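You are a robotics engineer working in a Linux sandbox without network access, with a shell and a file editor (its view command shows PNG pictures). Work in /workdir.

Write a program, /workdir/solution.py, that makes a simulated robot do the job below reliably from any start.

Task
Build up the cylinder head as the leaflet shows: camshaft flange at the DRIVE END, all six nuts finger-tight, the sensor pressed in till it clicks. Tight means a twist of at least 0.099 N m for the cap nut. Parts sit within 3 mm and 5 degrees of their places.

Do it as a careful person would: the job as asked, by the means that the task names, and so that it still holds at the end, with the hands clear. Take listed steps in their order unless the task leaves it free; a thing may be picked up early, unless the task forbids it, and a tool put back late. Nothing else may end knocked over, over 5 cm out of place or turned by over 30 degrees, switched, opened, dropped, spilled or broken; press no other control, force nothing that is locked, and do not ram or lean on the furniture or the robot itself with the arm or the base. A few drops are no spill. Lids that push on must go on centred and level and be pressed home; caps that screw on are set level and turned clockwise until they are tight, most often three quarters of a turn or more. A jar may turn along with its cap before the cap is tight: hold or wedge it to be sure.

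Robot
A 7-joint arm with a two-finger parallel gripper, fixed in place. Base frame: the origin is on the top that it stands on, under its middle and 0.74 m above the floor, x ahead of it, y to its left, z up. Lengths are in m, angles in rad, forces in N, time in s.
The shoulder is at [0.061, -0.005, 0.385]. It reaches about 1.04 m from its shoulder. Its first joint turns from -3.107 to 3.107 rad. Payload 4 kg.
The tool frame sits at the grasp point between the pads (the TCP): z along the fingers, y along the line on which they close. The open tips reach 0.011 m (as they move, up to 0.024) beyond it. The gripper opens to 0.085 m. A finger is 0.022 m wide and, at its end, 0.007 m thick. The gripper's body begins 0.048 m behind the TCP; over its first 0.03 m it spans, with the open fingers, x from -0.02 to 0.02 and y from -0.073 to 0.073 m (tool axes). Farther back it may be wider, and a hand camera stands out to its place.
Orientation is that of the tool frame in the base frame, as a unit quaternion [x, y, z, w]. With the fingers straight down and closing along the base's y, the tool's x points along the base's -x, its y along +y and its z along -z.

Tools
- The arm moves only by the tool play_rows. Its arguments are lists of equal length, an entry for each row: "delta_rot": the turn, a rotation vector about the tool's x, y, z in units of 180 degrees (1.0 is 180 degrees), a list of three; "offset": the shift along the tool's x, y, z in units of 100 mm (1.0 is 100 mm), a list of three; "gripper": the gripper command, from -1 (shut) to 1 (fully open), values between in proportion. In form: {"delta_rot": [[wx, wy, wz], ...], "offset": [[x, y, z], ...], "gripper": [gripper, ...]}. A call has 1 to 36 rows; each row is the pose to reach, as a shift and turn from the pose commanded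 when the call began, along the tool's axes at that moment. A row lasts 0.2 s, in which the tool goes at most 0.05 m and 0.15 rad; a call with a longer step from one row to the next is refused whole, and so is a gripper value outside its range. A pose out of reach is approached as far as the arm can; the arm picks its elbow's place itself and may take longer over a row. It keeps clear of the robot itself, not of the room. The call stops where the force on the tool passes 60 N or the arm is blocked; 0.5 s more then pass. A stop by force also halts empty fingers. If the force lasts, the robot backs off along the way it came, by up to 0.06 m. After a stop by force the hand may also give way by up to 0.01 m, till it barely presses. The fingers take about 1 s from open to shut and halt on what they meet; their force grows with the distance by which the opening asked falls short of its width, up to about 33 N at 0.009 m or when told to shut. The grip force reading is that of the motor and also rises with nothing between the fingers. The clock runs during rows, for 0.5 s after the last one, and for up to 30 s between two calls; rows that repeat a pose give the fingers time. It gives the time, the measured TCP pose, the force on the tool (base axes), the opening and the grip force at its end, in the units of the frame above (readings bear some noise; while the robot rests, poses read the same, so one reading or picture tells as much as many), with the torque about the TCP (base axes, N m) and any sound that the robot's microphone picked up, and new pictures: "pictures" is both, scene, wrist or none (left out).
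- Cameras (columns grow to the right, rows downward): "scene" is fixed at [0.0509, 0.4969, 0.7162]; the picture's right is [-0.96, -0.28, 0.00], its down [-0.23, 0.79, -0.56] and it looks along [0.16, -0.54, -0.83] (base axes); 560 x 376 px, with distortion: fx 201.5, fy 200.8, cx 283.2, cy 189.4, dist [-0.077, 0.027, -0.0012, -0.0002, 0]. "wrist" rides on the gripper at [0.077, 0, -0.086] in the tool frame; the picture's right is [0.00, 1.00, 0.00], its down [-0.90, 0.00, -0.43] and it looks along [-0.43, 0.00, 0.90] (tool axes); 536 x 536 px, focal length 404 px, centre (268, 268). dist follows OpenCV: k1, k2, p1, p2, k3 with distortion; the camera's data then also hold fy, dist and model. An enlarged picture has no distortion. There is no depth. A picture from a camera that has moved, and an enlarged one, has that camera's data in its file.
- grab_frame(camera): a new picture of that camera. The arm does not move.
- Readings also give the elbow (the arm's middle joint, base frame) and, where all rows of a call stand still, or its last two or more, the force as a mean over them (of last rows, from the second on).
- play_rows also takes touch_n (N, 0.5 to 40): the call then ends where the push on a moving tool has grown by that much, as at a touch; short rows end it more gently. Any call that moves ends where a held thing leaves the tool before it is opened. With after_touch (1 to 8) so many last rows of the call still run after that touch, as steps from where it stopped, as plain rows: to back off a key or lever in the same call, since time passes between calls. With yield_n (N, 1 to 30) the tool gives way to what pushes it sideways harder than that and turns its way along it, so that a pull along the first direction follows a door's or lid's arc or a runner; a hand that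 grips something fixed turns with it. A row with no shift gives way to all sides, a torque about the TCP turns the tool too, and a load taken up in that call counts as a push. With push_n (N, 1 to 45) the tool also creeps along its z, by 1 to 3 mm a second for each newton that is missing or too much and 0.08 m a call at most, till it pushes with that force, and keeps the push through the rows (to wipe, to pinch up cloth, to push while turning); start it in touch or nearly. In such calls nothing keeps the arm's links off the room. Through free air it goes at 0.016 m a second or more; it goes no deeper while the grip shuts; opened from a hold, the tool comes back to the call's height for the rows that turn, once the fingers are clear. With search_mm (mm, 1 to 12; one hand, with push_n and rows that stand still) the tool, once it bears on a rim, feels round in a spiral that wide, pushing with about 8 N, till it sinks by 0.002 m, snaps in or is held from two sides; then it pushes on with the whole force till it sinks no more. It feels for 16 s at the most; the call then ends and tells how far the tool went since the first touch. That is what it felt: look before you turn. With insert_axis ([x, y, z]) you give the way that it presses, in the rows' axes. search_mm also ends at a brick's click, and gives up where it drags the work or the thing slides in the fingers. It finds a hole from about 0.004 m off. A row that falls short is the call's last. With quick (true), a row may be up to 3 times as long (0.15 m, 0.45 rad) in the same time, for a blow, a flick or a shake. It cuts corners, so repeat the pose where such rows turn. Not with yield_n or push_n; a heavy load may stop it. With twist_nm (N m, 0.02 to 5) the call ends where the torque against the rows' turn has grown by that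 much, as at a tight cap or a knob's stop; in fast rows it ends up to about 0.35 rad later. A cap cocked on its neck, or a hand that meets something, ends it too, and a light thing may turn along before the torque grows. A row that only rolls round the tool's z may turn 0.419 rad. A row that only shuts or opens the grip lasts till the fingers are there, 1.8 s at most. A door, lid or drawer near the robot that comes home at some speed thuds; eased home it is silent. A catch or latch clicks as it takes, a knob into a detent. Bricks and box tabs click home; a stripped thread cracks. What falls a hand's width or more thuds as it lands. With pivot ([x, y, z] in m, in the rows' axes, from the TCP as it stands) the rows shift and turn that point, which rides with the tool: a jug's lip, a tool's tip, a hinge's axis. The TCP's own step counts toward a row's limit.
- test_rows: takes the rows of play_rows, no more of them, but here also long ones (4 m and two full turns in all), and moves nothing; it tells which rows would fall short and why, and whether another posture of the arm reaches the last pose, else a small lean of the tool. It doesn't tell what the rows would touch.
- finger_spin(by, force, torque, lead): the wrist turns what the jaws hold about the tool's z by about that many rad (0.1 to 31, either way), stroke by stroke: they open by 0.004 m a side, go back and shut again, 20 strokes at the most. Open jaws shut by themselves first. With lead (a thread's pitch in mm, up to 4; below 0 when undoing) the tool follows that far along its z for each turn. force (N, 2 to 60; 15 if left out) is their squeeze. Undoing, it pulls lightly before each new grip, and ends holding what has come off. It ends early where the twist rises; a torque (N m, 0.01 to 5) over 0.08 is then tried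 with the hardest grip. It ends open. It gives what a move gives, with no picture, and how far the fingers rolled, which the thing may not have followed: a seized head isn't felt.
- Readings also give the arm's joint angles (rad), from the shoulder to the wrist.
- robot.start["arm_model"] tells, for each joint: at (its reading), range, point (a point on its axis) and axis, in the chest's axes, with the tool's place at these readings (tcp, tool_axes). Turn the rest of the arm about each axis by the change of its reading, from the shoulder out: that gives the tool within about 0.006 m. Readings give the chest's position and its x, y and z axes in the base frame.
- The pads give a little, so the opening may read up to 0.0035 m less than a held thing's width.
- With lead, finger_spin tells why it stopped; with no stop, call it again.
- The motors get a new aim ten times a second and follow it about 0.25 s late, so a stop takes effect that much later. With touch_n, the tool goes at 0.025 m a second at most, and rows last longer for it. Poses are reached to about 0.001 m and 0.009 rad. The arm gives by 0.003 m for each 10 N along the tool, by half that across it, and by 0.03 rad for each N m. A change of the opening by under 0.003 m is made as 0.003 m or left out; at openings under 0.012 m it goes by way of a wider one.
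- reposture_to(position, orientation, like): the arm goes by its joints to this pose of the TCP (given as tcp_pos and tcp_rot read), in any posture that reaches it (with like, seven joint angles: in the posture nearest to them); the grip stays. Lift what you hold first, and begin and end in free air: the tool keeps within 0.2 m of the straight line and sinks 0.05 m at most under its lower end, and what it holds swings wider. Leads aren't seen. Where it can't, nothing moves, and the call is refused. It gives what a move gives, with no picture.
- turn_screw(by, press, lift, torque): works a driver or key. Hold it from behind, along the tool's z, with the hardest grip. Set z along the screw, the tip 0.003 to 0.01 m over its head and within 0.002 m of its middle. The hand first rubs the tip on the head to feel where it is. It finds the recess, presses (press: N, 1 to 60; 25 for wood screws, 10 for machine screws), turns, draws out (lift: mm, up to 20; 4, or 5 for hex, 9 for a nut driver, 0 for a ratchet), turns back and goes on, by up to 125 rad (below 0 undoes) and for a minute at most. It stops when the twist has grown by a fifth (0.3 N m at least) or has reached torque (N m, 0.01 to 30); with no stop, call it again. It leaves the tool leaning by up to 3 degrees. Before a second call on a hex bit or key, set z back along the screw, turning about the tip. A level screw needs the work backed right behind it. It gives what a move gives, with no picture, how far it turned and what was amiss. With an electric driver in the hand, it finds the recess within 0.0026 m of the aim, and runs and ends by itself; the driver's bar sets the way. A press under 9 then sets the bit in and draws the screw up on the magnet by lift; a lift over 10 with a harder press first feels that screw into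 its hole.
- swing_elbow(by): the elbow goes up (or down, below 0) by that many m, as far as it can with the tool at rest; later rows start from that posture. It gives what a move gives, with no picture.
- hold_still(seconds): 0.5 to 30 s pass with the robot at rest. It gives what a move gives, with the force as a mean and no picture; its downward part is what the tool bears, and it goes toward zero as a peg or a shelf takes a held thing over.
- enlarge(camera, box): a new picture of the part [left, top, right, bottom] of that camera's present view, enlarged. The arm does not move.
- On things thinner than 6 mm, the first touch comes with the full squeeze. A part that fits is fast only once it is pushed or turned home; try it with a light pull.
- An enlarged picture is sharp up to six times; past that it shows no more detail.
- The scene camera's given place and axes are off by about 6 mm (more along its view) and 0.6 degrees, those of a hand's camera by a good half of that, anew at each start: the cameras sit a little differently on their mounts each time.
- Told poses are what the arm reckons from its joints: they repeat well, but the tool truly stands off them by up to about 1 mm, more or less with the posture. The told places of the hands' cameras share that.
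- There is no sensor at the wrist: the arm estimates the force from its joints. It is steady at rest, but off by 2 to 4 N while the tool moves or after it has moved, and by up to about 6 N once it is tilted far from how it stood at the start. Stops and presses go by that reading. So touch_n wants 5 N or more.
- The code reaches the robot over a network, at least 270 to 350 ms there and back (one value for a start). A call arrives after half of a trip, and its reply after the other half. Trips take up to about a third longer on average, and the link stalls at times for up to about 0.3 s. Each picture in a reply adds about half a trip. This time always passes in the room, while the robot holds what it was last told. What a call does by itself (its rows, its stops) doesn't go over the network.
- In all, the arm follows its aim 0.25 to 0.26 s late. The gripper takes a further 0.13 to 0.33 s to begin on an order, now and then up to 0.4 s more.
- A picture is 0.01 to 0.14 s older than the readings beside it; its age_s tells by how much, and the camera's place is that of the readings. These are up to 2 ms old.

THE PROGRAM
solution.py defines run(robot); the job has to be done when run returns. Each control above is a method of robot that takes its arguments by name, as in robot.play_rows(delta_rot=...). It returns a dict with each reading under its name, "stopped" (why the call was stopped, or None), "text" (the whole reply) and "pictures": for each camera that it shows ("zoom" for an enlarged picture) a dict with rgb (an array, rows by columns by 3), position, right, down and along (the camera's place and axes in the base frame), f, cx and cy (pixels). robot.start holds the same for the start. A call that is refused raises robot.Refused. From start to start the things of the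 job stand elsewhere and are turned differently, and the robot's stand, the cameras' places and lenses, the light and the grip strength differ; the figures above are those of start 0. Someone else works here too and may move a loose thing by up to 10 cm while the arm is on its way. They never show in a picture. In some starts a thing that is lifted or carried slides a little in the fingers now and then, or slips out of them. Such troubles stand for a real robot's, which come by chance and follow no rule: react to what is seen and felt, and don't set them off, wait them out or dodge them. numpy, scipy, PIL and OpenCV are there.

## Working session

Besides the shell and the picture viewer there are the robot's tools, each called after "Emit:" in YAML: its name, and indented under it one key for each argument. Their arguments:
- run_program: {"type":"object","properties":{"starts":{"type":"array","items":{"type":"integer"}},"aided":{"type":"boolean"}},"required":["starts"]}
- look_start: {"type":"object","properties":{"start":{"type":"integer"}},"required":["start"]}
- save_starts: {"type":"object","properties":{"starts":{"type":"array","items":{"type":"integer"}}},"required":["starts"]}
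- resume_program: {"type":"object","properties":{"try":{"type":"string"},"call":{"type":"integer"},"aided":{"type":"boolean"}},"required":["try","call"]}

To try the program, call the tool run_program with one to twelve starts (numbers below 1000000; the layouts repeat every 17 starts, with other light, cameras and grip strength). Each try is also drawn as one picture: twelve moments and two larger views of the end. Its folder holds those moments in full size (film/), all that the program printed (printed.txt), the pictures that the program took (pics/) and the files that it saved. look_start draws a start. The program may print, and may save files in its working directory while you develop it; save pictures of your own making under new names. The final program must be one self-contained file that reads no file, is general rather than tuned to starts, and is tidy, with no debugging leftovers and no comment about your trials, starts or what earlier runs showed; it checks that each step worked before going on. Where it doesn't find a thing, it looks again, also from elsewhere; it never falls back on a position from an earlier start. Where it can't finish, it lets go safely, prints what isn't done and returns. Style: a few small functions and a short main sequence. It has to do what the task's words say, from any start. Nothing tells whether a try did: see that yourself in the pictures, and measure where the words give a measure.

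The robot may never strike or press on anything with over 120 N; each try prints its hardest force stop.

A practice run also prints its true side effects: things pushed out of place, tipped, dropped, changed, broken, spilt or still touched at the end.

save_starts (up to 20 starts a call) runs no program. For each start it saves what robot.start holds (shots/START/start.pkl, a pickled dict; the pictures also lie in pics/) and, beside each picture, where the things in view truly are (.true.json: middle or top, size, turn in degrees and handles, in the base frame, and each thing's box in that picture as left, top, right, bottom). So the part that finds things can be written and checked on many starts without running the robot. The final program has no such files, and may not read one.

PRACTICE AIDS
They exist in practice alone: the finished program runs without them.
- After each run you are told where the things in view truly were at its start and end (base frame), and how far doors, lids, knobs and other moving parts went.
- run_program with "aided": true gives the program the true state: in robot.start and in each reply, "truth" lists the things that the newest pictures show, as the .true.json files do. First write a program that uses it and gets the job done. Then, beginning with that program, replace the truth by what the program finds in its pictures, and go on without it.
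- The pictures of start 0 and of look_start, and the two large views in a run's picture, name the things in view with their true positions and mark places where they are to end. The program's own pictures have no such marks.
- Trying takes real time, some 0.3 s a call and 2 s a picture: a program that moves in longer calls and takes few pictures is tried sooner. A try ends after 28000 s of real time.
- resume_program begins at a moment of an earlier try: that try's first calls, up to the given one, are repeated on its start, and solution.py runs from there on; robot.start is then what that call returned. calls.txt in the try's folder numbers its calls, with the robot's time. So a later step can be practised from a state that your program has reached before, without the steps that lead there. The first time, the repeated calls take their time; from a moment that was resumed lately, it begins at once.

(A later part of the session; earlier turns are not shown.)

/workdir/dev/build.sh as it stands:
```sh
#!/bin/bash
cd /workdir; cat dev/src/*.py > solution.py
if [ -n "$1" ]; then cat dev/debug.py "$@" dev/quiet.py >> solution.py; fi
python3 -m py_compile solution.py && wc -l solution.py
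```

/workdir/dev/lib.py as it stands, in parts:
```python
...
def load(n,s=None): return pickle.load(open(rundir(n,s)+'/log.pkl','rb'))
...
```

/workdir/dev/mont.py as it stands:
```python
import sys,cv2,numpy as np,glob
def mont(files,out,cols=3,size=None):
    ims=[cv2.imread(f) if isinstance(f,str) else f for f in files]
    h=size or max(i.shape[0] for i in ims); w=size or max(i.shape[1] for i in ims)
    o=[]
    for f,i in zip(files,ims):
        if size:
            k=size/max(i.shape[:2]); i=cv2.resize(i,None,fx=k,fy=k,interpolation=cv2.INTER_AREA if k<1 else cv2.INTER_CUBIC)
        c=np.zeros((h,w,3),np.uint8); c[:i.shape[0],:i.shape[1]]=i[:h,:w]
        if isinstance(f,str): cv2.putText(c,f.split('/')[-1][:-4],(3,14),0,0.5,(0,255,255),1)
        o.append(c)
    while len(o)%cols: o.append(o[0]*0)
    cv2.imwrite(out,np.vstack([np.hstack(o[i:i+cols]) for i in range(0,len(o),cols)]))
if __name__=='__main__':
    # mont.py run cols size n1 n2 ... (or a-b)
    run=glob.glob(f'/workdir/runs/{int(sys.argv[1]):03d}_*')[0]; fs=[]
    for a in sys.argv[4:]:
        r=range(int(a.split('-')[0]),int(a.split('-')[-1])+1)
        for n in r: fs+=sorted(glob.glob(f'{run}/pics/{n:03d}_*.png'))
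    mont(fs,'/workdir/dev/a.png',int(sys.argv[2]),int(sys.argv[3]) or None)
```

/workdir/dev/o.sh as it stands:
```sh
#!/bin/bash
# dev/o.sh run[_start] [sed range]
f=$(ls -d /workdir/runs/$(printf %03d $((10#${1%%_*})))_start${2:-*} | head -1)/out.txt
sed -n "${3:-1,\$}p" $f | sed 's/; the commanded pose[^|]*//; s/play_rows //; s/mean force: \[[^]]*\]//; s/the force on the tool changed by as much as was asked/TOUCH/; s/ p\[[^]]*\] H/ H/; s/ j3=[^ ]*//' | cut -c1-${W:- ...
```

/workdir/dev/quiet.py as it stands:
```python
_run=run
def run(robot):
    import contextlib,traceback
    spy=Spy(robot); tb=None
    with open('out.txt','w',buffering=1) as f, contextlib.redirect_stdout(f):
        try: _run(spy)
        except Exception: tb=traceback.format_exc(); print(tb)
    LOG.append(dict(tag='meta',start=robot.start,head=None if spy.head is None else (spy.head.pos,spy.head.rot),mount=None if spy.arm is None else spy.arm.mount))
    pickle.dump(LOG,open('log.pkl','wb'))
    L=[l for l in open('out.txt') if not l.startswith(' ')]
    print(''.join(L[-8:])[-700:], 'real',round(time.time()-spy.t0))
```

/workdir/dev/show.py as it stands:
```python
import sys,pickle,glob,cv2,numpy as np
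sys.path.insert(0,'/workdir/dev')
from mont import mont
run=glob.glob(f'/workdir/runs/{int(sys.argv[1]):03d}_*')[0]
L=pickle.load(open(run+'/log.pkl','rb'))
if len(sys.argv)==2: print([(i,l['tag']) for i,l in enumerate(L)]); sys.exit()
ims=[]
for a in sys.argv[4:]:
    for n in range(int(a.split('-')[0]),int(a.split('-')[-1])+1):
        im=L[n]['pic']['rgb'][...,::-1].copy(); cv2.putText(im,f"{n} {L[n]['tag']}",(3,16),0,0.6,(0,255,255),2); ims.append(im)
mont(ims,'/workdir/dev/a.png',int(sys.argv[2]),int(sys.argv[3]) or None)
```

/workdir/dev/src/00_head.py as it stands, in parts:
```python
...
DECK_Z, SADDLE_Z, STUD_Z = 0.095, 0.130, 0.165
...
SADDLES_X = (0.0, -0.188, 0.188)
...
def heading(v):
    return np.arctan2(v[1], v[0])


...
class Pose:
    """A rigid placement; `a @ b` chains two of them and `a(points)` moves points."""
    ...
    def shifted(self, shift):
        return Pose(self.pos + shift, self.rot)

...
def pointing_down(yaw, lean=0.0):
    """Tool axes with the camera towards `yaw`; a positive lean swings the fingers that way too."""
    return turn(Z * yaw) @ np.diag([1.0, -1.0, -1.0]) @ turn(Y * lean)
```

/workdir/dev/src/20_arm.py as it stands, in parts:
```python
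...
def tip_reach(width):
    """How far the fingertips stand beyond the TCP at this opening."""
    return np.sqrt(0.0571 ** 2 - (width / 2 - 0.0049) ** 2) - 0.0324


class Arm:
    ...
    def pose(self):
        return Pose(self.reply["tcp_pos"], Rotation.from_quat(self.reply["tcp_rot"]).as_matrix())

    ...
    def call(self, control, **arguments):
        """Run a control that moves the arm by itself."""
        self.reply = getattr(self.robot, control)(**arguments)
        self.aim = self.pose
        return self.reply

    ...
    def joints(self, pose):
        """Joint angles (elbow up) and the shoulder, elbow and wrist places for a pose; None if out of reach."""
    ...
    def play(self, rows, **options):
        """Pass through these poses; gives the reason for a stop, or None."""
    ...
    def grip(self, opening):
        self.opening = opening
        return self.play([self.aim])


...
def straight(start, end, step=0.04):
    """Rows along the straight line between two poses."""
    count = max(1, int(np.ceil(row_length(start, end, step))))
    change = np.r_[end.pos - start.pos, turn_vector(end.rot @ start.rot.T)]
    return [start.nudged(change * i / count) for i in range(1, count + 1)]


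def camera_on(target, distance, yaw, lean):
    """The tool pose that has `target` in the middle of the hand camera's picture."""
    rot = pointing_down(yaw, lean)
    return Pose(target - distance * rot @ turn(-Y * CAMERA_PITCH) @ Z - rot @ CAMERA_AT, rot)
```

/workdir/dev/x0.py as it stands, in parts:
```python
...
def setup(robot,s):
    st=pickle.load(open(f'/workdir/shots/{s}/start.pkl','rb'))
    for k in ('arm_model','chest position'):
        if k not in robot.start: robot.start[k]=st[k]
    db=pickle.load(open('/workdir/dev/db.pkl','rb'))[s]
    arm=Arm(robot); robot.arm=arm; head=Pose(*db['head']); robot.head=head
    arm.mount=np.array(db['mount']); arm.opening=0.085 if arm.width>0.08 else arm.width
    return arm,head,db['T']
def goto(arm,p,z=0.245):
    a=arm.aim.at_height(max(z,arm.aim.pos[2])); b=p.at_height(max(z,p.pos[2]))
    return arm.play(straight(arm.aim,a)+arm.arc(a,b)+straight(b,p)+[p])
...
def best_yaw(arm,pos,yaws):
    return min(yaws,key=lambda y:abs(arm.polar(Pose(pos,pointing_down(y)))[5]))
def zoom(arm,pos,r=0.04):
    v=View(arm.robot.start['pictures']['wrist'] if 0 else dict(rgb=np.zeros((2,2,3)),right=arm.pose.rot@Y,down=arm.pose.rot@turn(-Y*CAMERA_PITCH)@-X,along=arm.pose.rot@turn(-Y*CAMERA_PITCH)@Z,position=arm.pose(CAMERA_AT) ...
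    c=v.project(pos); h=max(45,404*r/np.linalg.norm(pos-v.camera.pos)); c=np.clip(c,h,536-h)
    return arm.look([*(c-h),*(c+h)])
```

View /workdir/dev/a.png

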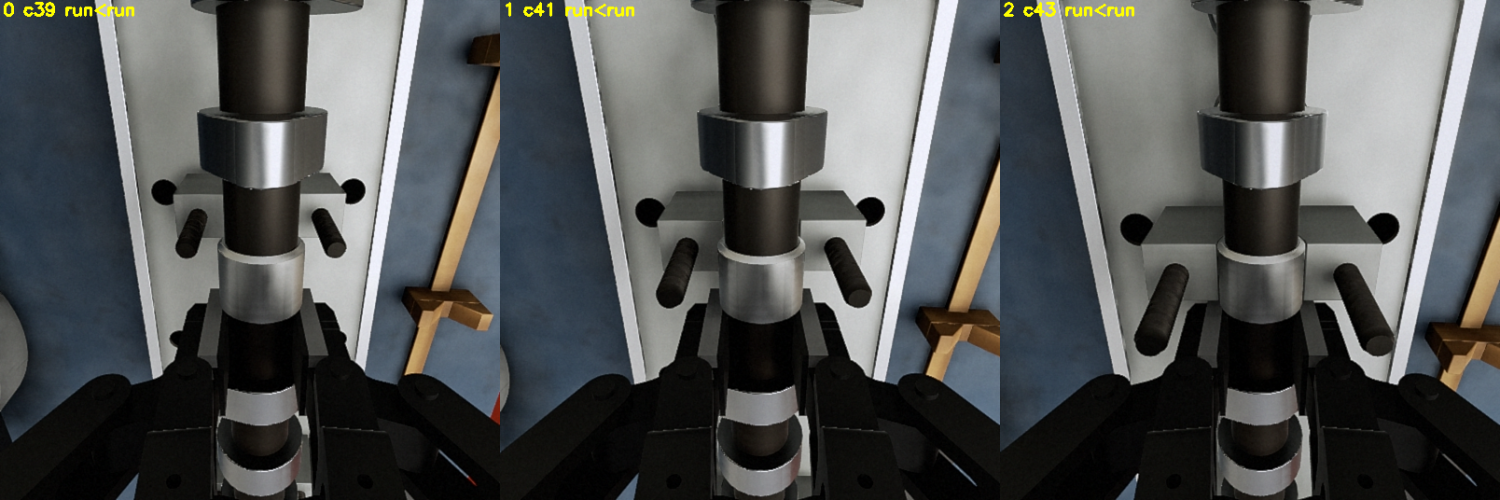

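```bash
cd /workdir
cat > dev/x1.py <<'E'
def run(robot):
    arm,head,T=setup(robot,0)
    hy=heading(head.rot[:,0])
    arm.grip(0.03); arm.play(straight(arm.aim,arm.aim.shifted(Z*0.05)))
    caps=[t for t in T if t['name']=='bearing cap']; print(caps[0])
    for k,(t,sx) in enumerate(zip(caps,SADDLES_X)):
        top=np.r_[t['centre'][:2],t['foot_top_z'][1]]; cy=np.radians(t['yaw'])
        cross=k>0; w=0.02 if cross else 0.072; off=np.pi/2 if cross else 0
        g=Pose(top+Z*(tip_reach(w)-0.012),pointing_down(best_yaw(arm,top,[cy+off,cy+off+np.pi])))
        arm.opening=min(0.085,w+0.02)
        goto(arm,g.shifted(Z*0.05)); zoom(arm,top,0.05); arm.play(straight(arm.aim,g)+[g]); arm.grip(0); zoom(arm,top,0.05)
        b=head([sx,0.0015*(k==2),STUD_Z+0.022])
        p=Pose(b+Z*(tip_reach(w)-0.012+0.004),pointing_down(best_yaw(arm,b,[hy+off,hy+off+np.pi])))
        goto(arm,p); zoom(arm,b-Z*0.01,0.05)
        arm.play(straight(arm.aim,p.shifted(-Z*0.042),0.004),touch_n=6)
        d=p.pos[2]-0.004-arm.pose.pos[2]
        if d<0.012: arm.play([arm.aim]*2,push_n=10,search_mm=4)
        print(' depth',d,p.pos[2]-0.004-arm.pose.pos[2])
        arm.grip(min(0.085,w+0.008))
        arm.play(straight(arm.aim,p.shifted(Z*0.01))); zoom(arm,b-Z*0.035,0.05)
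    nuts=[t for t in T if t['name']=='cap nut']; print(nuts[0])
    t=nuts[1]; top=np.r_[t['centre'][:2],t['foot_top_z'][1]]; cy=np.radians(t['yaw'])
    g=Pose(top+Z*(tip_reach(0.013)-0.009),pointing_down(best_yaw(arm,top,cy+np.arange(6)*np.pi/3)))
    arm.opening=0.03
    goto(arm,g.shifted(Z*0.05)); zoom(arm,top,0.02); arm.play(straight(arm.aim,g)+[g]); zoom(arm,top,0.02); arm.grip(0); zoom(arm,top,0.02)
    b=head([0,0.026,STUD_Z+0.012])
    p=Pose(b+Z*(tip_reach(0.013)-0.009+0.004),pointing_down(best_yaw(arm,b,[hy,hy+np.pi])))
    goto(arm,p); zoom(arm,b-Z*0.01,0.025)
    arm.play(straight(arm.aim,p.shifted(-Z*0.02),0.004),touch_n=6); zoom(arm,b-Z*0.01,0.025)
E
dev/build.sh dev/x0.py dev/x1.py; tail -1 runs/017_start0/calls.txt
```

```text
403 solution.py
99 217.3 s grab_frame
```

Emit:
resume_program:
  try: "017_start0"
  call: 98

```text
start 0: the program ran to its end; ended at 321 s after 47 calls; force stops 0; side effects: none; picture: runs/018_start0/film.png
truly, at the start (base frame, m): bucket tappet middle [0.505, -0.169, 0.016], turned -159.0 degrees; bucket tappet middle [0.389, -0.349, 0.013], turned -80.0 degrees; bucket tappet middle [0.433, -0.189, 0.016], turned -93.0 degrees; bucket tappet middle [0.312, -0.278, 0.016], turned -126.0 degrees; bucket tappet middle [0.276, -0.183, 0.016], turned 174.0 degrees; bucket tappet middle [0.54, -0.277, 0.013], turned 99.0 degrees; bucket tappet middle [0.366, -0.203, 0.016], turned 55.0 degrees; bucket tappet middle [0.452, -0.247, 0.016], turned 88.0 degrees; camshaft middle [0.487, 0.122, 0.034], turned 86.0 degrees; bearing cap middle [0.505, 0.463, 0.014], turned -74.0 degrees; bearing cap middle [0.279, 0.572, 0.014], turned -102.0 degrees; bearing cap middle [0.464, 0.544, 0.014], turned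 39.0 degrees; cap nut middle [0.306, 0.519, 0.009], turned 104.0 degrees; cap nut middle [0.295, 0.638, 0.006], turned -93.0 degrees; cap nut middle [0.487, 0.653, 0.006], turned -98.0 degrees; cap nut middle [0.348, 0.691, 0.006], turned -27.0 degrees
truly, at the end (base frame, m): bucket tappet middle [0.325, 0.2, 0.092], turned -56.0 degrees; bucket tappet middle [0.325, 0.236, 0.092], turned -146.0 degrees; bucket tappet middle [0.325, 0.272, 0.092], turned 178.0 degrees; bucket tappet middle [0.325, 0.309, 0.092], turned -148.0 degrees; camshaft middle [0.325, 0.147, 0.131], turned 90.0 degrees; bearing cap middle [0.325, 0.16, 0.142], turned -90.0 degrees; bearing cap middle [0.325, -0.028, 0.142], turned -90.0 degrees; bearing cap middle [0.325, 0.347, 0.142], turned -90.0 degrees; cap nut middle [0.306, 0.519, 0.009], turned 104.0 degrees; cap nut middle [0.296, 0.635, 0.006], turned 7.0 degrees; cap nut middle [0.487, 0.653, 0.006], turned -98.0 degrees; cap nut middle [0.348, 0.691, 0.006], turned -27.0 degrees; camshaft rest middle [0.487, 0.132, 0.019], turned 86.0 degrees; cylinder head leaflet middle [0.031, 0.478, 0.133], turned 82.0 degrees
{'name': 'bearing cap', 'centre': [0.505, 0.463, 0.014], 'size': [0.02, 0.072, 0.022], 'yaw': -74.0, 'tilt': 0, 'foot_top_z': [0.003, 0.025]}
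{'name': 'cap nut', 'centre': [0.306, 0.519, 0.009], 'size': [0.013, 0.015, 0.012], 'yaw': 104.0, 'tilt': 0, 'foot_top_z': [0.003, 0.015]}
 real 86
```

```bash
cd /workdir; dev/o.sh 18 0 | grep -v "pic "; python3 dev/show.py 18 5 320 0-16
```

```text
  [1] {'n': 1} t218.9 H[-22.0, -0.7, 145.7] F[1.7, 1.0, 0.6] w0.0301 g0.0 j7=0.5 
  [2] {'n': 2} t220.1 H[-21.2, 0.4, 196.2] F[2.5, 1.6, -1.7] w0.0301 g0.1 j7=0.6 
{'name': 'bearing cap', 'centre': [0.505, 0.463, 0.014], 'size': [0.02, 0.072, 0.022], 'yaw': -74.0, 'tilt': 0, 'foot_top_z': [0.003, 0.025]}
  [3] {'n': 17} t224.5 H[302.2, -180.1, 77.6] F[2.8, 0.7, 0.7] w0.0848 g0.1 j7=0.7 
  [5] {'n': 3} t226.5 H[302.3, -181.1, 28.3] F[0.9, 0.5, 0.8] w0.0848 g0.0 j7=0.7 
  [6] {'n': 1} t228.6 H[302.2, -181.0, 28.7] F[0.1, -0.3, 3.3] w0.072 g32.3 j7=0.7 
  [8] {'n': 17} t233.4 H[-0.5, 1.1, 194.1] F[0.9, 1.5, 1.2] w0.072 g32.4 j7=0.6 
  [10] {'touch_n': 6, 'n': 11} t237.1 H[0.3, -0.0, 156.7] F[0.5, 1.2, 1.9] w0.072 g32.8 j7=0.5 stopped in row 11: TOUCH
 depth 0.03380079035747732 0.03380079035747732
  [11] {'n': 1} t238.5 H[0.2, -0.0, 156.7] F[0.2, 1.0, 1.4] w0.08 g0.1 j7=0.5 
  [12] {'n': 2} t239.8 H[-0.6, 0.3, 204.8] F[1.9, 1.1, 0.7] w0.08 g0.0 j7=0.6 
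  [14] {'n': 20} t245.1 H[411.4, 46.3, 87.9] F[3.2, 1.7, 1.1] w0.04 g0.0 j7=-1.5 
  [16] {'n': 3} t247.1 H[411.9, 45.8, 38.6] F[1.8, -0.7, -0.2] w0.04 g0.0 j7=-1.5 
  [17] {'n': 1} t248.9 H[411.9, 45.8, 38.5] F[1.6, -0.6, -0.4] w0.02 g32.6 j7=-1.5 
  [19] {'n': 28} t255.9 H[-188.5, 1.0, 203.3] F[1.8, 0.3, 1.4] w0.02 g32.9 j7=0.0 
  [21] {'touch_n': 6, 'n': 11} t259.2 H[-188.4, 0.3, 172.7] F[2.4, 0.8, 1.9] w0.02 g32.3 j7=0.1 stopped in row 10: TOUCH
 depth 0.026785208126766574 0.026785208126766574
  [22] {'n': 1} t260.6 H[-188.4, 0.3, 172.6] F[2.1, 1.2, 1.4] w0.0285 g0.1 j7=0.1 
  [23] {'n': 2} t261.9 H[-188.0, 0.1, 213.6] F[0.0, 0.7, -0.8] w0.0285 g0.1 j7=0.1 
  [25] {'n': 24} t268.0 H[383.1, -141.0, 84.7] F[0.4, 1.5, 0.0] w0.0403 g0.2 j7=1.1 
  [27] {'n': 3} t270.0 H[383.0, -141.5, 35.4] F[0.0, 0.7, -0.2] w0.0403 g0.1 j7=1.1 
  [28] {'n': 1} t271.8 H[382.9, -141.1, 35.3] F[0.5, 0.5, 0.1] w0.02 g32.7 j7=1.1 
  [30] {'n': 25} t278.2 H[188.6, 0.4, 201.8] F[0.9, -0.1, -0.5] w0.02 g32.8 j7=-1.0 
  [32] {'touch_n': 6, 'n': 11} t281.7 H[187.8, 0.7, 167.8] F[2.2, -1.1, 1.5] w0.02 g32.7 j7=-1.0 stopped in row 11: TOUCH
 depth 0.03168520812676656 0.03168520812676656
  [33] {'n': 1} t283.1 H[187.8, 0.7, 167.7] F[2.3, -0.7, 1.0] w0.0285 g0.0 j7=-1.0 
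  [34] {'n': 2} t284.4 H[188.7, 0.8, 214.0] F[0.4, 0.7, -0.2] w0.0285 g0.0 j7=-1.0 
{'name': 'cap nut', 'centre': [0.306, 0.519, 0.009], 'size': [0.013, 0.015, 0.012], 'yaw': 104.0, 'tilt': 0, 'foot_top_z': [0.003, 0.015]}
  [36] {'n': 18} t289.5 H[477.8, 28.7, 78.0] F[1.3, 1.1, 2.1] w0.0285 g0.0 j7=0.1 
  [38] {'n': 3} t291.4 H[478.2, 28.5, 27.7] F[1.2, 0.9, 2.3] w0.0285 g0.1 j7=0.1 
  [40] {'n': 1} t293.6 H[478.3, 28.4, 28.2] F[1.3, 0.9, 2.5] w0.0147 g33.1 j7=0.1 
  [42] {'n': 22} t296.6 H[402.1, -4.2, 246.9] F[0.9, 1.0, -0.1] w0.0 g26.7 j7=0.2 heard: thud | stopped in row 8: the held thing left the tool
  [44] {'touch_n': 6, 'n': 36} t305.2 H[261.2, 6.3, 222.7] F[1.4, 2.1, -1.4] w0.0 g26.3 j7=0.2 
  [45] {'touch_n': 6, 'n': 36} t313.3 H[120.5, 16.7, 197.3] F[1.1, 0.8, 0.3] w0.0 g26.4 j7=0.3 
  [46] {'touch_n': 6, 'n': 31} t320.0 H[14.4, 24.7, 178.9] F[-0.2, 2.0, 0.5] w0.0 g26.8 j7=0.5 stopped in row 30: TOUCH
```

View /workdir/dev/a.png

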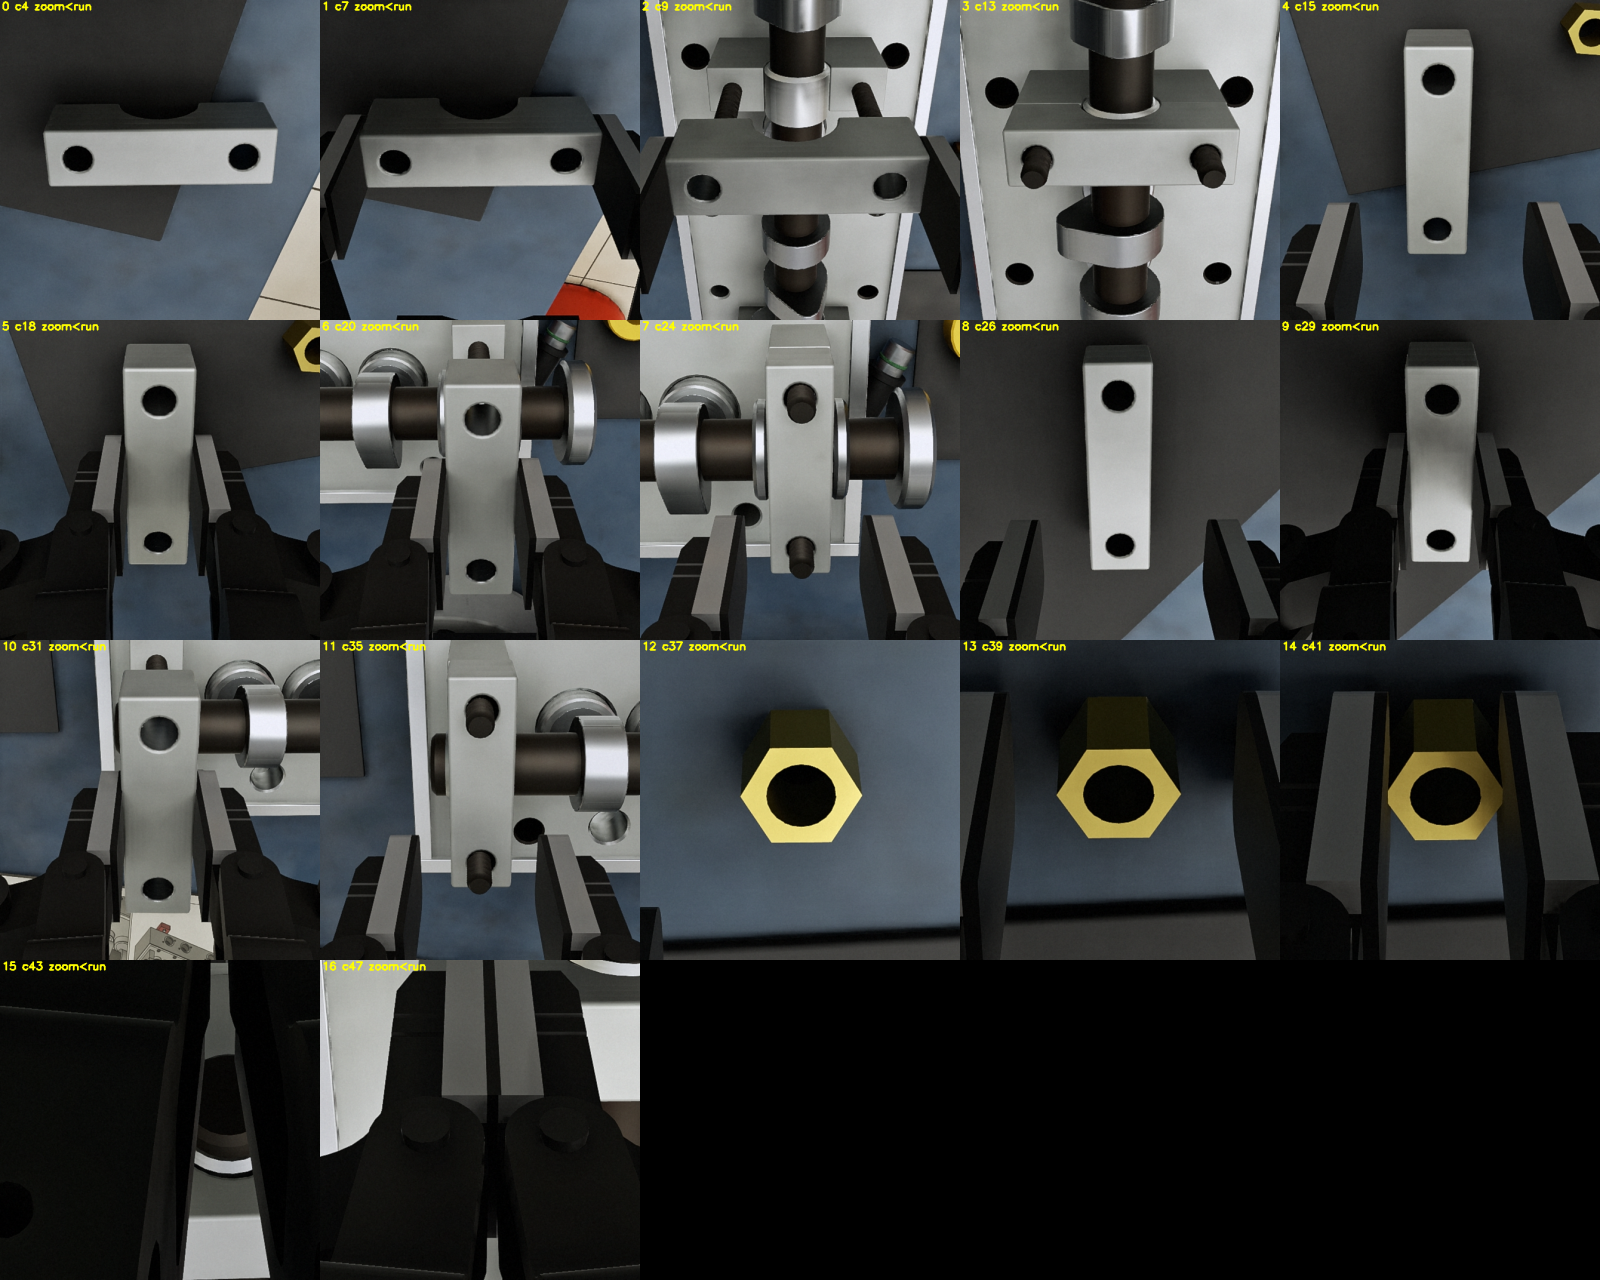

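```bash
cd /workdir
cat > dev/x1.py <<'E'
def run(robot):
    arm,head,T=setup(robot,0)
    hy=heading(head.rot[:,0])
    nuts=[t for t in T if t['name']=='cap nut']
    for k,(sx,sy,e) in enumerate([(0,0.026,0),(0,-0.026,0.0015)]):
        t=nuts[k]; top=np.r_[t['centre'][:2],t['foot_top_z'][1]]; cy=np.radians(t['yaw']+90)
        g=Pose(top+Z*(tip_reach(0.013)-0.009),pointing_down(best_yaw(arm,top,cy+np.arange(6)*np.pi/3)))
        arm.opening=0.03
        goto(arm,g); arm.grip(0); zoom(arm,top,0.02)
        b=head([sx+e,sy,STUD_Z+0.012])
        p=Pose(b+Z*(tip_reach(0.013)-0.009+0.004),pointing_down(best_yaw(arm,b,[hy,hy+np.pi])))
        if goto(arm,p): return
        zoom(arm,b-Z*0.01,0.025)
        arm.play(straight(arm.aim,p.shifted(-Z*0.02),0.004),touch_n=6); zoom(arm,b-Z*0.01,0.025)
        print('depth',p.pos[2]-0.004-arm.pose.pos[2])
        for i in range(4):
            r=arm.call('finger_spin',by=12,lead=1.25,torque=0.15,force=15); zoom(arm,b-Z*0.01,0.025)
            print({k:v for k,v in r.items() if k not in('text','pictures','truth')})
            if r['stopped']: break
        arm.opening=0.03; arm.play(straight(arm.aim,p.shifted(Z*0.01)))
E
dev/build.sh dev/x0.py dev/x1.py
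```

```text
394 solution.py
```

Emit:
resume_program:
  try: "018_start0"
  call: 132

```text
start 0: the program ran to its end; ended at 495 s after 20 calls; force stops 0; side effects: none; picture: runs/019_start0/film.png
truly, at the start (base frame, m): bucket tappet middle [0.505, -0.169, 0.016], turned -159.0 degrees; bucket tappet middle [0.389, -0.349, 0.013], turned -80.0 degrees; bucket tappet middle [0.433, -0.189, 0.016], turned -93.0 degrees; bucket tappet middle [0.312, -0.278, 0.016], turned -126.0 degrees; bucket tappet middle [0.276, -0.183, 0.016], turned 174.0 degrees; bucket tappet middle [0.54, -0.277, 0.013], turned 99.0 degrees; bucket tappet middle [0.366, -0.203, 0.016], turned 55.0 degrees; bucket tappet middle [0.452, -0.247, 0.016], turned 88.0 degrees; camshaft middle [0.487, 0.122, 0.034], turned 86.0 degrees; bearing cap middle [0.505, 0.463, 0.014], turned -74.0 degrees; bearing cap middle [0.279, 0.572, 0.014], turned -102.0 degrees; bearing cap middle [0.464, 0.544, 0.014], turned 39.0 degrees; cap nut middle [0.306, 0.519, 0.009], turned 104.0 degrees; cap nut middle [0.295, 0.638, 0.006], turned -93.0 degrees; cap nut middle [0.487, 0.653, 0.006], turned -98.0 degrees; cap nut middle [0.348, 0.691, 0.006], turned -27.0 degrees
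truly, at the end (base frame, m): bucket tappet middle [0.325, 0.048, 0.092], turned 57.0 degrees; bucket tappet middle [0.325, 0.2, 0.092], turned -56.0 degrees; bucket tappet middle [0.325, 0.236, 0.092], turned -146.0 degrees; bucket tappet middle [0.325, 0.272, 0.092], turned 178.0 degrees; bucket tappet middle [0.325, 0.309, 0.092], turned -148.0 degrees; camshaft middle [0.325, 0.147, 0.131], turned 90.0 degrees; bearing cap middle [0.325, 0.16, 0.142], turned -90.0 degrees; bearing cap middle [0.325, -0.028, 0.142], turned -90.0 degrees; bearing cap middle [0.327, 0.349, 0.176], turned -90.0 degrees; cap nut middle [0.419, 0.482, 0.009], turned -143.0 degrees; cap nut middle [0.317, 0.483, 0.009], turned -24.0 degrees; cap nut middle [0.414, 0.446, 0.01], turned 150.0 degrees; cap nut middle [0.487, 0.653, 0.006], turned -98.0 degrees; cap nut middle [0.348, 0.691, 0.006], turned -27.0 degrees; camshaft rest middle [0.487, 0.132, 0.019], turned 86.0 degrees; cylinder head leaflet middle [0.031, 0.478, 0.133], turned 82.0 degrees
hest position': [0.0001, -0.0, 0.3847], 'chest axes': [[1.0, 0.0, 0.0], [0.0, 1.0, 0.0], [0.0, 0.0, 1.0]], 'fingers rolled': 12.008, 'strokes': 5}
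{'stopped': 'the twist at the wrist rose to the torque asked for', 'clock': 479.6, 'tcp_pos': [0.2992, 0.1602, 0.1812], 'tcp_rot': [0.976, -0.217, -0.01, -0.003], 'wrist_force': [0.6, 0.5, 0.2], 'mean force': [0.69, 0.42, 0.18], 'wrist_torque': [0.02, 0.13, -0.11], 'width': 0.0211, 'grip_force': 0.1, 'joint angles': [0.798, 0.386, 0.295, 2.328, -0.286, 0.468, -0.703], 'elbow': [0.1759, 0.1111, 0.774], 'chest position': [0.0001, -0.0, 0.3847], 'chest axes': [[1.0, 0.0, 0.0], [0.0, 1.0, 0.0], [0.0, 0.0, 1.0]], 'fingers rolled': 1.204, 'strokes': 3}
 real 186
```

```bash
cd /workdir; W=600 dev/o.sh 19 0 | grep -v "pic "; python3 dev/show.py 19 5 320 0-7
```

```text
  [1] {'n': 18} t288.8 H[359.9, 18.9, 31.1] F[1.5, -0.4, 0.2] w0.0285 g0.0 j7=-0.1 
  [2] {'n': 1} t290.4 H[359.8, 18.7, 31.4] F[1.6, -0.3, 0.5] w0.0128 g32.4 j7=-0.1 
  [4] {'n': 18} t295.4 H[0.2, 26.3, 196.1] F[1.6, -0.5, 0.2] w0.0128 g32.7 j7=0.6 
  [6] {'touch_n': 6, 'n': 5} t297.5 H[0.4, 25.4, 188.9] F[-0.1, -0.7, 3.6] w0.0128 g32.9 j7=0.6 stopped in row 4: TOUCH
depth 0.003791001288682483
  [8] finger_spin {'by': 12, 'lead': 1.25, 'torque': 0.15, 'force': 15} t346.2 H[-0.3, 25.5, 186.0] F[1.9, -0.7, -1.2] w0.0211 g0.1 j7=-1.2  | fingers rolled: 12.008 | strokes: 5
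{'stopped': None, 'clock': 346.2, 'tcp_pos': [0.299, 0.16, 0.186], 'tcp_rot': [0.875, -0.485, -0.006, -0.005], 'wrist_force': [1.9, -0.7, -1.2], 'mean force': [1.84, -0.59, -1.15], 'wrist_torque': [0.05, 0.33, -0.07], 'width': 0.0211, 'grip_force': 0.1, 'joint angles': [0.937, 0.38, 0.466, 2.339, -0.396, 0.49, -1.157], 'elbow': [0.1589, 0.1241, 0.775], 'chest position': [0.0001, -0.0, 0.3847], 'chest axes': [[1.0, 0.0, 0.0], [0.0, 1.0, 0.0], [0.0, 0.0, 1.0]], 'fingers rolled': 12.008, 'strokes': 5}
  [10] finger_spin {'by': 12, 'lead': 1.25, 'torque': 0.15, 'force': 15} t404.9 H[-0.3, 25.2, 183.6] F[1.5, -0.1, 0.9] w0.0211 g0.0 j7=-0.8  | fingers rolled: 12.008 | strokes: 6
{'stopped': None, 'clock': 404.9, 'tcp_pos': [0.2993, 0.16, 0.1836], 'tcp_rot': [0.974, -0.226, -0.005, -0.004], 'wrist_force': [1.5, -0.1, 0.9], 'mean force': [1.42, -0.02, 0.92], 'wrist_torque': [0.02, 0.19, -0.04], 'width': 0.0211, 'grip_force': 0.0, 'joint angles': [0.757, 0.374, 0.234, 2.332, -0.218, 0.457, -0.799], 'elbow': [0.176, 0.1021, 0.776], 'chest position': [0.0001, -0.0, 0.3847], 'chest axes': [[1.0, 0.0, 0.0], [0.0, 1.0, 0.0], [0.0, 0.0, 1.0]], 'fingers rolled': 12.008, 'strokes': 6}
  [12] finger_spin {'by': 12, 'lead': 1.25, 'torque': 0.15, 'force': 15} t454.5 H[-0.3, 25.0, 181.6] F[1.8, -1.0, 0.3] w0.0211 g0.0 j7=-2.7  | fingers rolled: 12.008 | strokes: 5
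{'stopped': None, 'clock': 454.5, 'tcp_pos': [0.2995, 0.16, 0.1816], 'tcp_rot': [-0.059, 0.998, 0.007, -0.005], 'wrist_force': [1.8, -1.0, 0.3], 'mean force': [1.72, -1.11, 0.42], 'wrist_torque': [0.22, 0.25, -0.01], 'width': 0.0211, 'grip_force': 0.0, 'joint angles': [1.325, 0.543, 1.035, 2.353, -0.824, 0.674, -2.683], 'elbow': [0.1219, 0.2131, 0.742], 'chest position': [0.0001, -0.0, 0.3847], 'chest axes': [[1.0, 0.0, 0.0], [0.0, 1.0, 0.0], [0.0, 0.0, 1.0]], 'fingers rolled': 12.008, 'strokes': 5}
  [14] finger_spin {'by': 12, 'lead': 1.25, 'torque': 0.15, 'force': 15} t479.6 H[-0.1, 25.3, 181.2] F[0.6, 0.5, 0.2] w0.0211 g0.1 j7=-0.7  | fingers rolled: 1.204 | strokes: 3 | stopped: the twist at the wrist rose to the torque asked for
{'stopped': 'the twist at the wrist rose to the torque asked for', 'clock': 479.6, 'tcp_pos': [0.2992, 0.1602, 0.1812], 'tcp_rot': [0.976, -0.217, -0.01, -0.003], 'wrist_force': [0.6, 0.5, 0.2], 'mean force': [0.69, 0.42, 0.18], 'wrist_torque': [0.02, 0.13, -0.11], 'width': 0.0211, 'grip_force': 0.1, 'joint angles': [0.798, 0.386, 0.295, 2.328, -0.286, 0.468, -0.703], 'elbow': [0.1759, 0.1111, 0.774], 'chest position': [0.0001, -0.0, 0.3847], 'chest axes': [[1.0, 0.0, 0.0], [0.0, 1.0, 0.0], [0.0, 0.0, 1.0]], 'fingers rolled': 1.204, 'strokes': 3}
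  [16] {'n': 15} t483.9 H[-0.0, 26.0, 207.2] F[0.9, 2.1, -0.4] w0.0304 g0.0 j7=0.8 
  [17] {'n': 21} t489.0 H[477.5, 28.0, 27.9] F[1.8, 1.1, 0.2] w0.0301 g0.0 j7=-0.3 
  [18] {'n': 1} t490.6 H[477.5, 28.1, 28.0] F[1.9, 1.0, 0.6] w0.0128 g32.8 j7=-0.3 
  [20] {'n': 22} t494.7 H[227.6, -63.9, 245.3] F[0.1, 1.0, 1.6] w0.0 g24.3 j7=0.3 heard: thud | stopped in row 13: the held thing left the tool
```

View /workdir/dev/a.png

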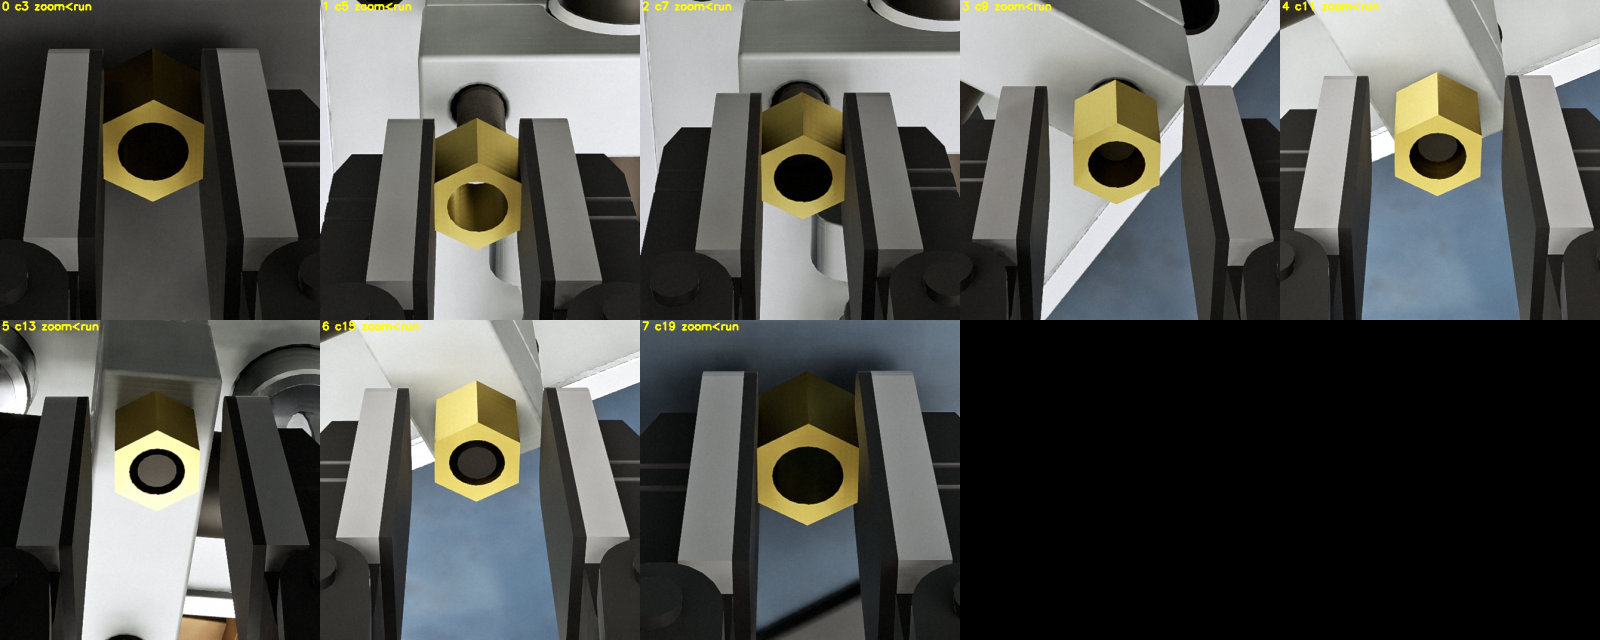

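```bash
cd /workdir
ls -l --time-style=full-iso runs/013_*/log.pkl | awk '{print $7,$9}'
cat > dev/x1.py <<'E'
def run(robot):
    arm,head,T=setup(robot,7)
    hy=heading(head.rot[:,0])
    t=[t for t in T if t['name']=='camshaft sensor'][0]; print(t)
    c=np.array(t['centre']); az=heading(c-arm.shoulder)
    for roll,d,lean in ((1.5,0.25,0.44),(0,0.19,0.44),(0,0.19,0.1),(-1.2,0.19,0.1),(1.2,0.19,-0.1)):
        p=camera_on(c,d,az+roll,lean)
        if arm.joints(p) is None: continue
        goto(arm,p,0.2); zoom(arm,c,0.032)
    b=head([0.13,0.046,0.095])
    for roll in (0,1.2):
        goto(arm,camera_on(b,0.22,heading(b-arm.shoulder)+roll,0.3)); zoom(arm,b,0.02)
    b=head([-0.287,-0.017,0.012]); goto(arm,camera_on(b,0.2,heading(b-arm.shoulder),0.1)); zoom(arm,b,0.03)
E
dev/build.sh dev/x0.py dev/x1.py
```

```text
06:44:36.339258137 runs/013_start10/log.pkl
06:44:45.654112289 runs/013_start11/log.pkl
06:44:44.128732537 runs/013_start12/log.pkl
06:44:32.724732056 runs/013_start13/log.pkl
06:44:42.421449437 runs/013_start14/log.pkl
06:44:29.816731933 runs/013_start15/log.pkl
06:44:34.626304232 runs/013_start16/log.pkl
387 solution.py
```

Emit:
run_program:
  starts: [7]
  aided: true

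```text
start 7: the program ran to its end; ended at 34 s after 12 calls; force stops 0; side effects: none; picture: runs/020_start7/film.png
truly, at the start (base frame, m): bucket tappet middle [0.449, -0.026, 0.016], turned 147.0 degrees; bucket tappet middle [0.2, -0.011, 0.013], turned -89.0 degrees; bucket tappet middle [0.41, 0.052, 0.013], turned -152.0 degrees; bucket tappet middle [0.357, -0.23, 0.013], turned -48.0 degrees; bucket tappet middle [0.427, -0.094, 0.016], turned -123.0 degrees; bucket tappet middle [0.529, -0.073, 0.015], turned -171.0 degrees; bucket tappet middle [0.36, -0.142, 0.016], turned 124.0 degrees; bucket tappet middle [0.413, 0.136, 0.013], turned 13.0 degrees; camshaft middle [0.506, 0.24, 0.034], turned 86.0 degrees; bearing cap middle [0.45, 0.517, 0.013], turned 23.0 degrees; bearing cap middle [0.181, 0.38, 0.011], turned -94.0 degrees; bearing cap middle [0.402, 0.791, 0.011], turned -165.0 degrees; cap nut middle [0.373, 0.549, 0.009], turned 88.0 degrees; cap nut middle [0.187, 0.735, 0.006], turned -50.0 degrees; camshaft sensor middle [0.32, -0.082, 0.014], turned -3.0 degrees; camshaft rest middle [0.507, 0.25, 0.019], turned 86.0 degrees
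truly, at the end (base frame, m): bucket tappet middle [0.449, -0.026, 0.016], turned 147.0 degrees; bucket tappet middle [0.2, -0.011, 0.013], turned -89.0 degrees; bucket tappet middle [0.41, 0.052, 0.013], turned -152.0 degrees; bucket tappet middle [0.427, -0.094, 0.016], turned -123.0 degrees; bucket tappet middle [0.529, -0.073, 0.015], turned -171.0 degrees; bucket tappet middle [0.36, -0.142, 0.016], turned 124.0 degrees; bucket tappet middle [0.413, 0.136, 0.013], turned 13.0 degrees; camshaft middle [0.506, 0.24, 0.034], turned 86.0 degrees; bearing cap middle [0.45, 0.517, 0.013], turned 23.0 degrees; bearing cap middle [0.181, 0.38, 0.011], turned -94.0 degrees; bearing cap middle [0.402, 0.791, 0.011], turned -165.0 degrees; cap nut middle [0.187, 0.735, 0.006], turned -50.0 degrees; camshaft sensor middle [0.39, -0.078, 0.014], turned -65.0 degrees; sensor stand middle [0.342, -0.027, 0.012], turned 90.0 degrees; camshaft rest middle [0.507, 0.25, 0.019], turned 86.0 degrees
{'name': 'camshaft sensor', 'centre': [0.32, -0.082, 0.014], 'size': [0.023, 0.023, 0.046], 'yaw': -3.0, 'tilt': 95, 'foot_top_z': [0.001, 0.028]}
 real 19
```

```bash
cd /workdir; cat > dev/t.py <<'E'
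exec(open('/workdir/dev/lib.py').read())
L=load(20); mont([(255*(l['pic']['rgb'][...,::-1]/255.)**0.6).astype(np.uint8) for l in L[:-1]],'dev/a.png',4,400); print(L[0]['pic']['rgb'].shape)
E
python3 dev/t.py
```

```text
(536, 536, 3)
```

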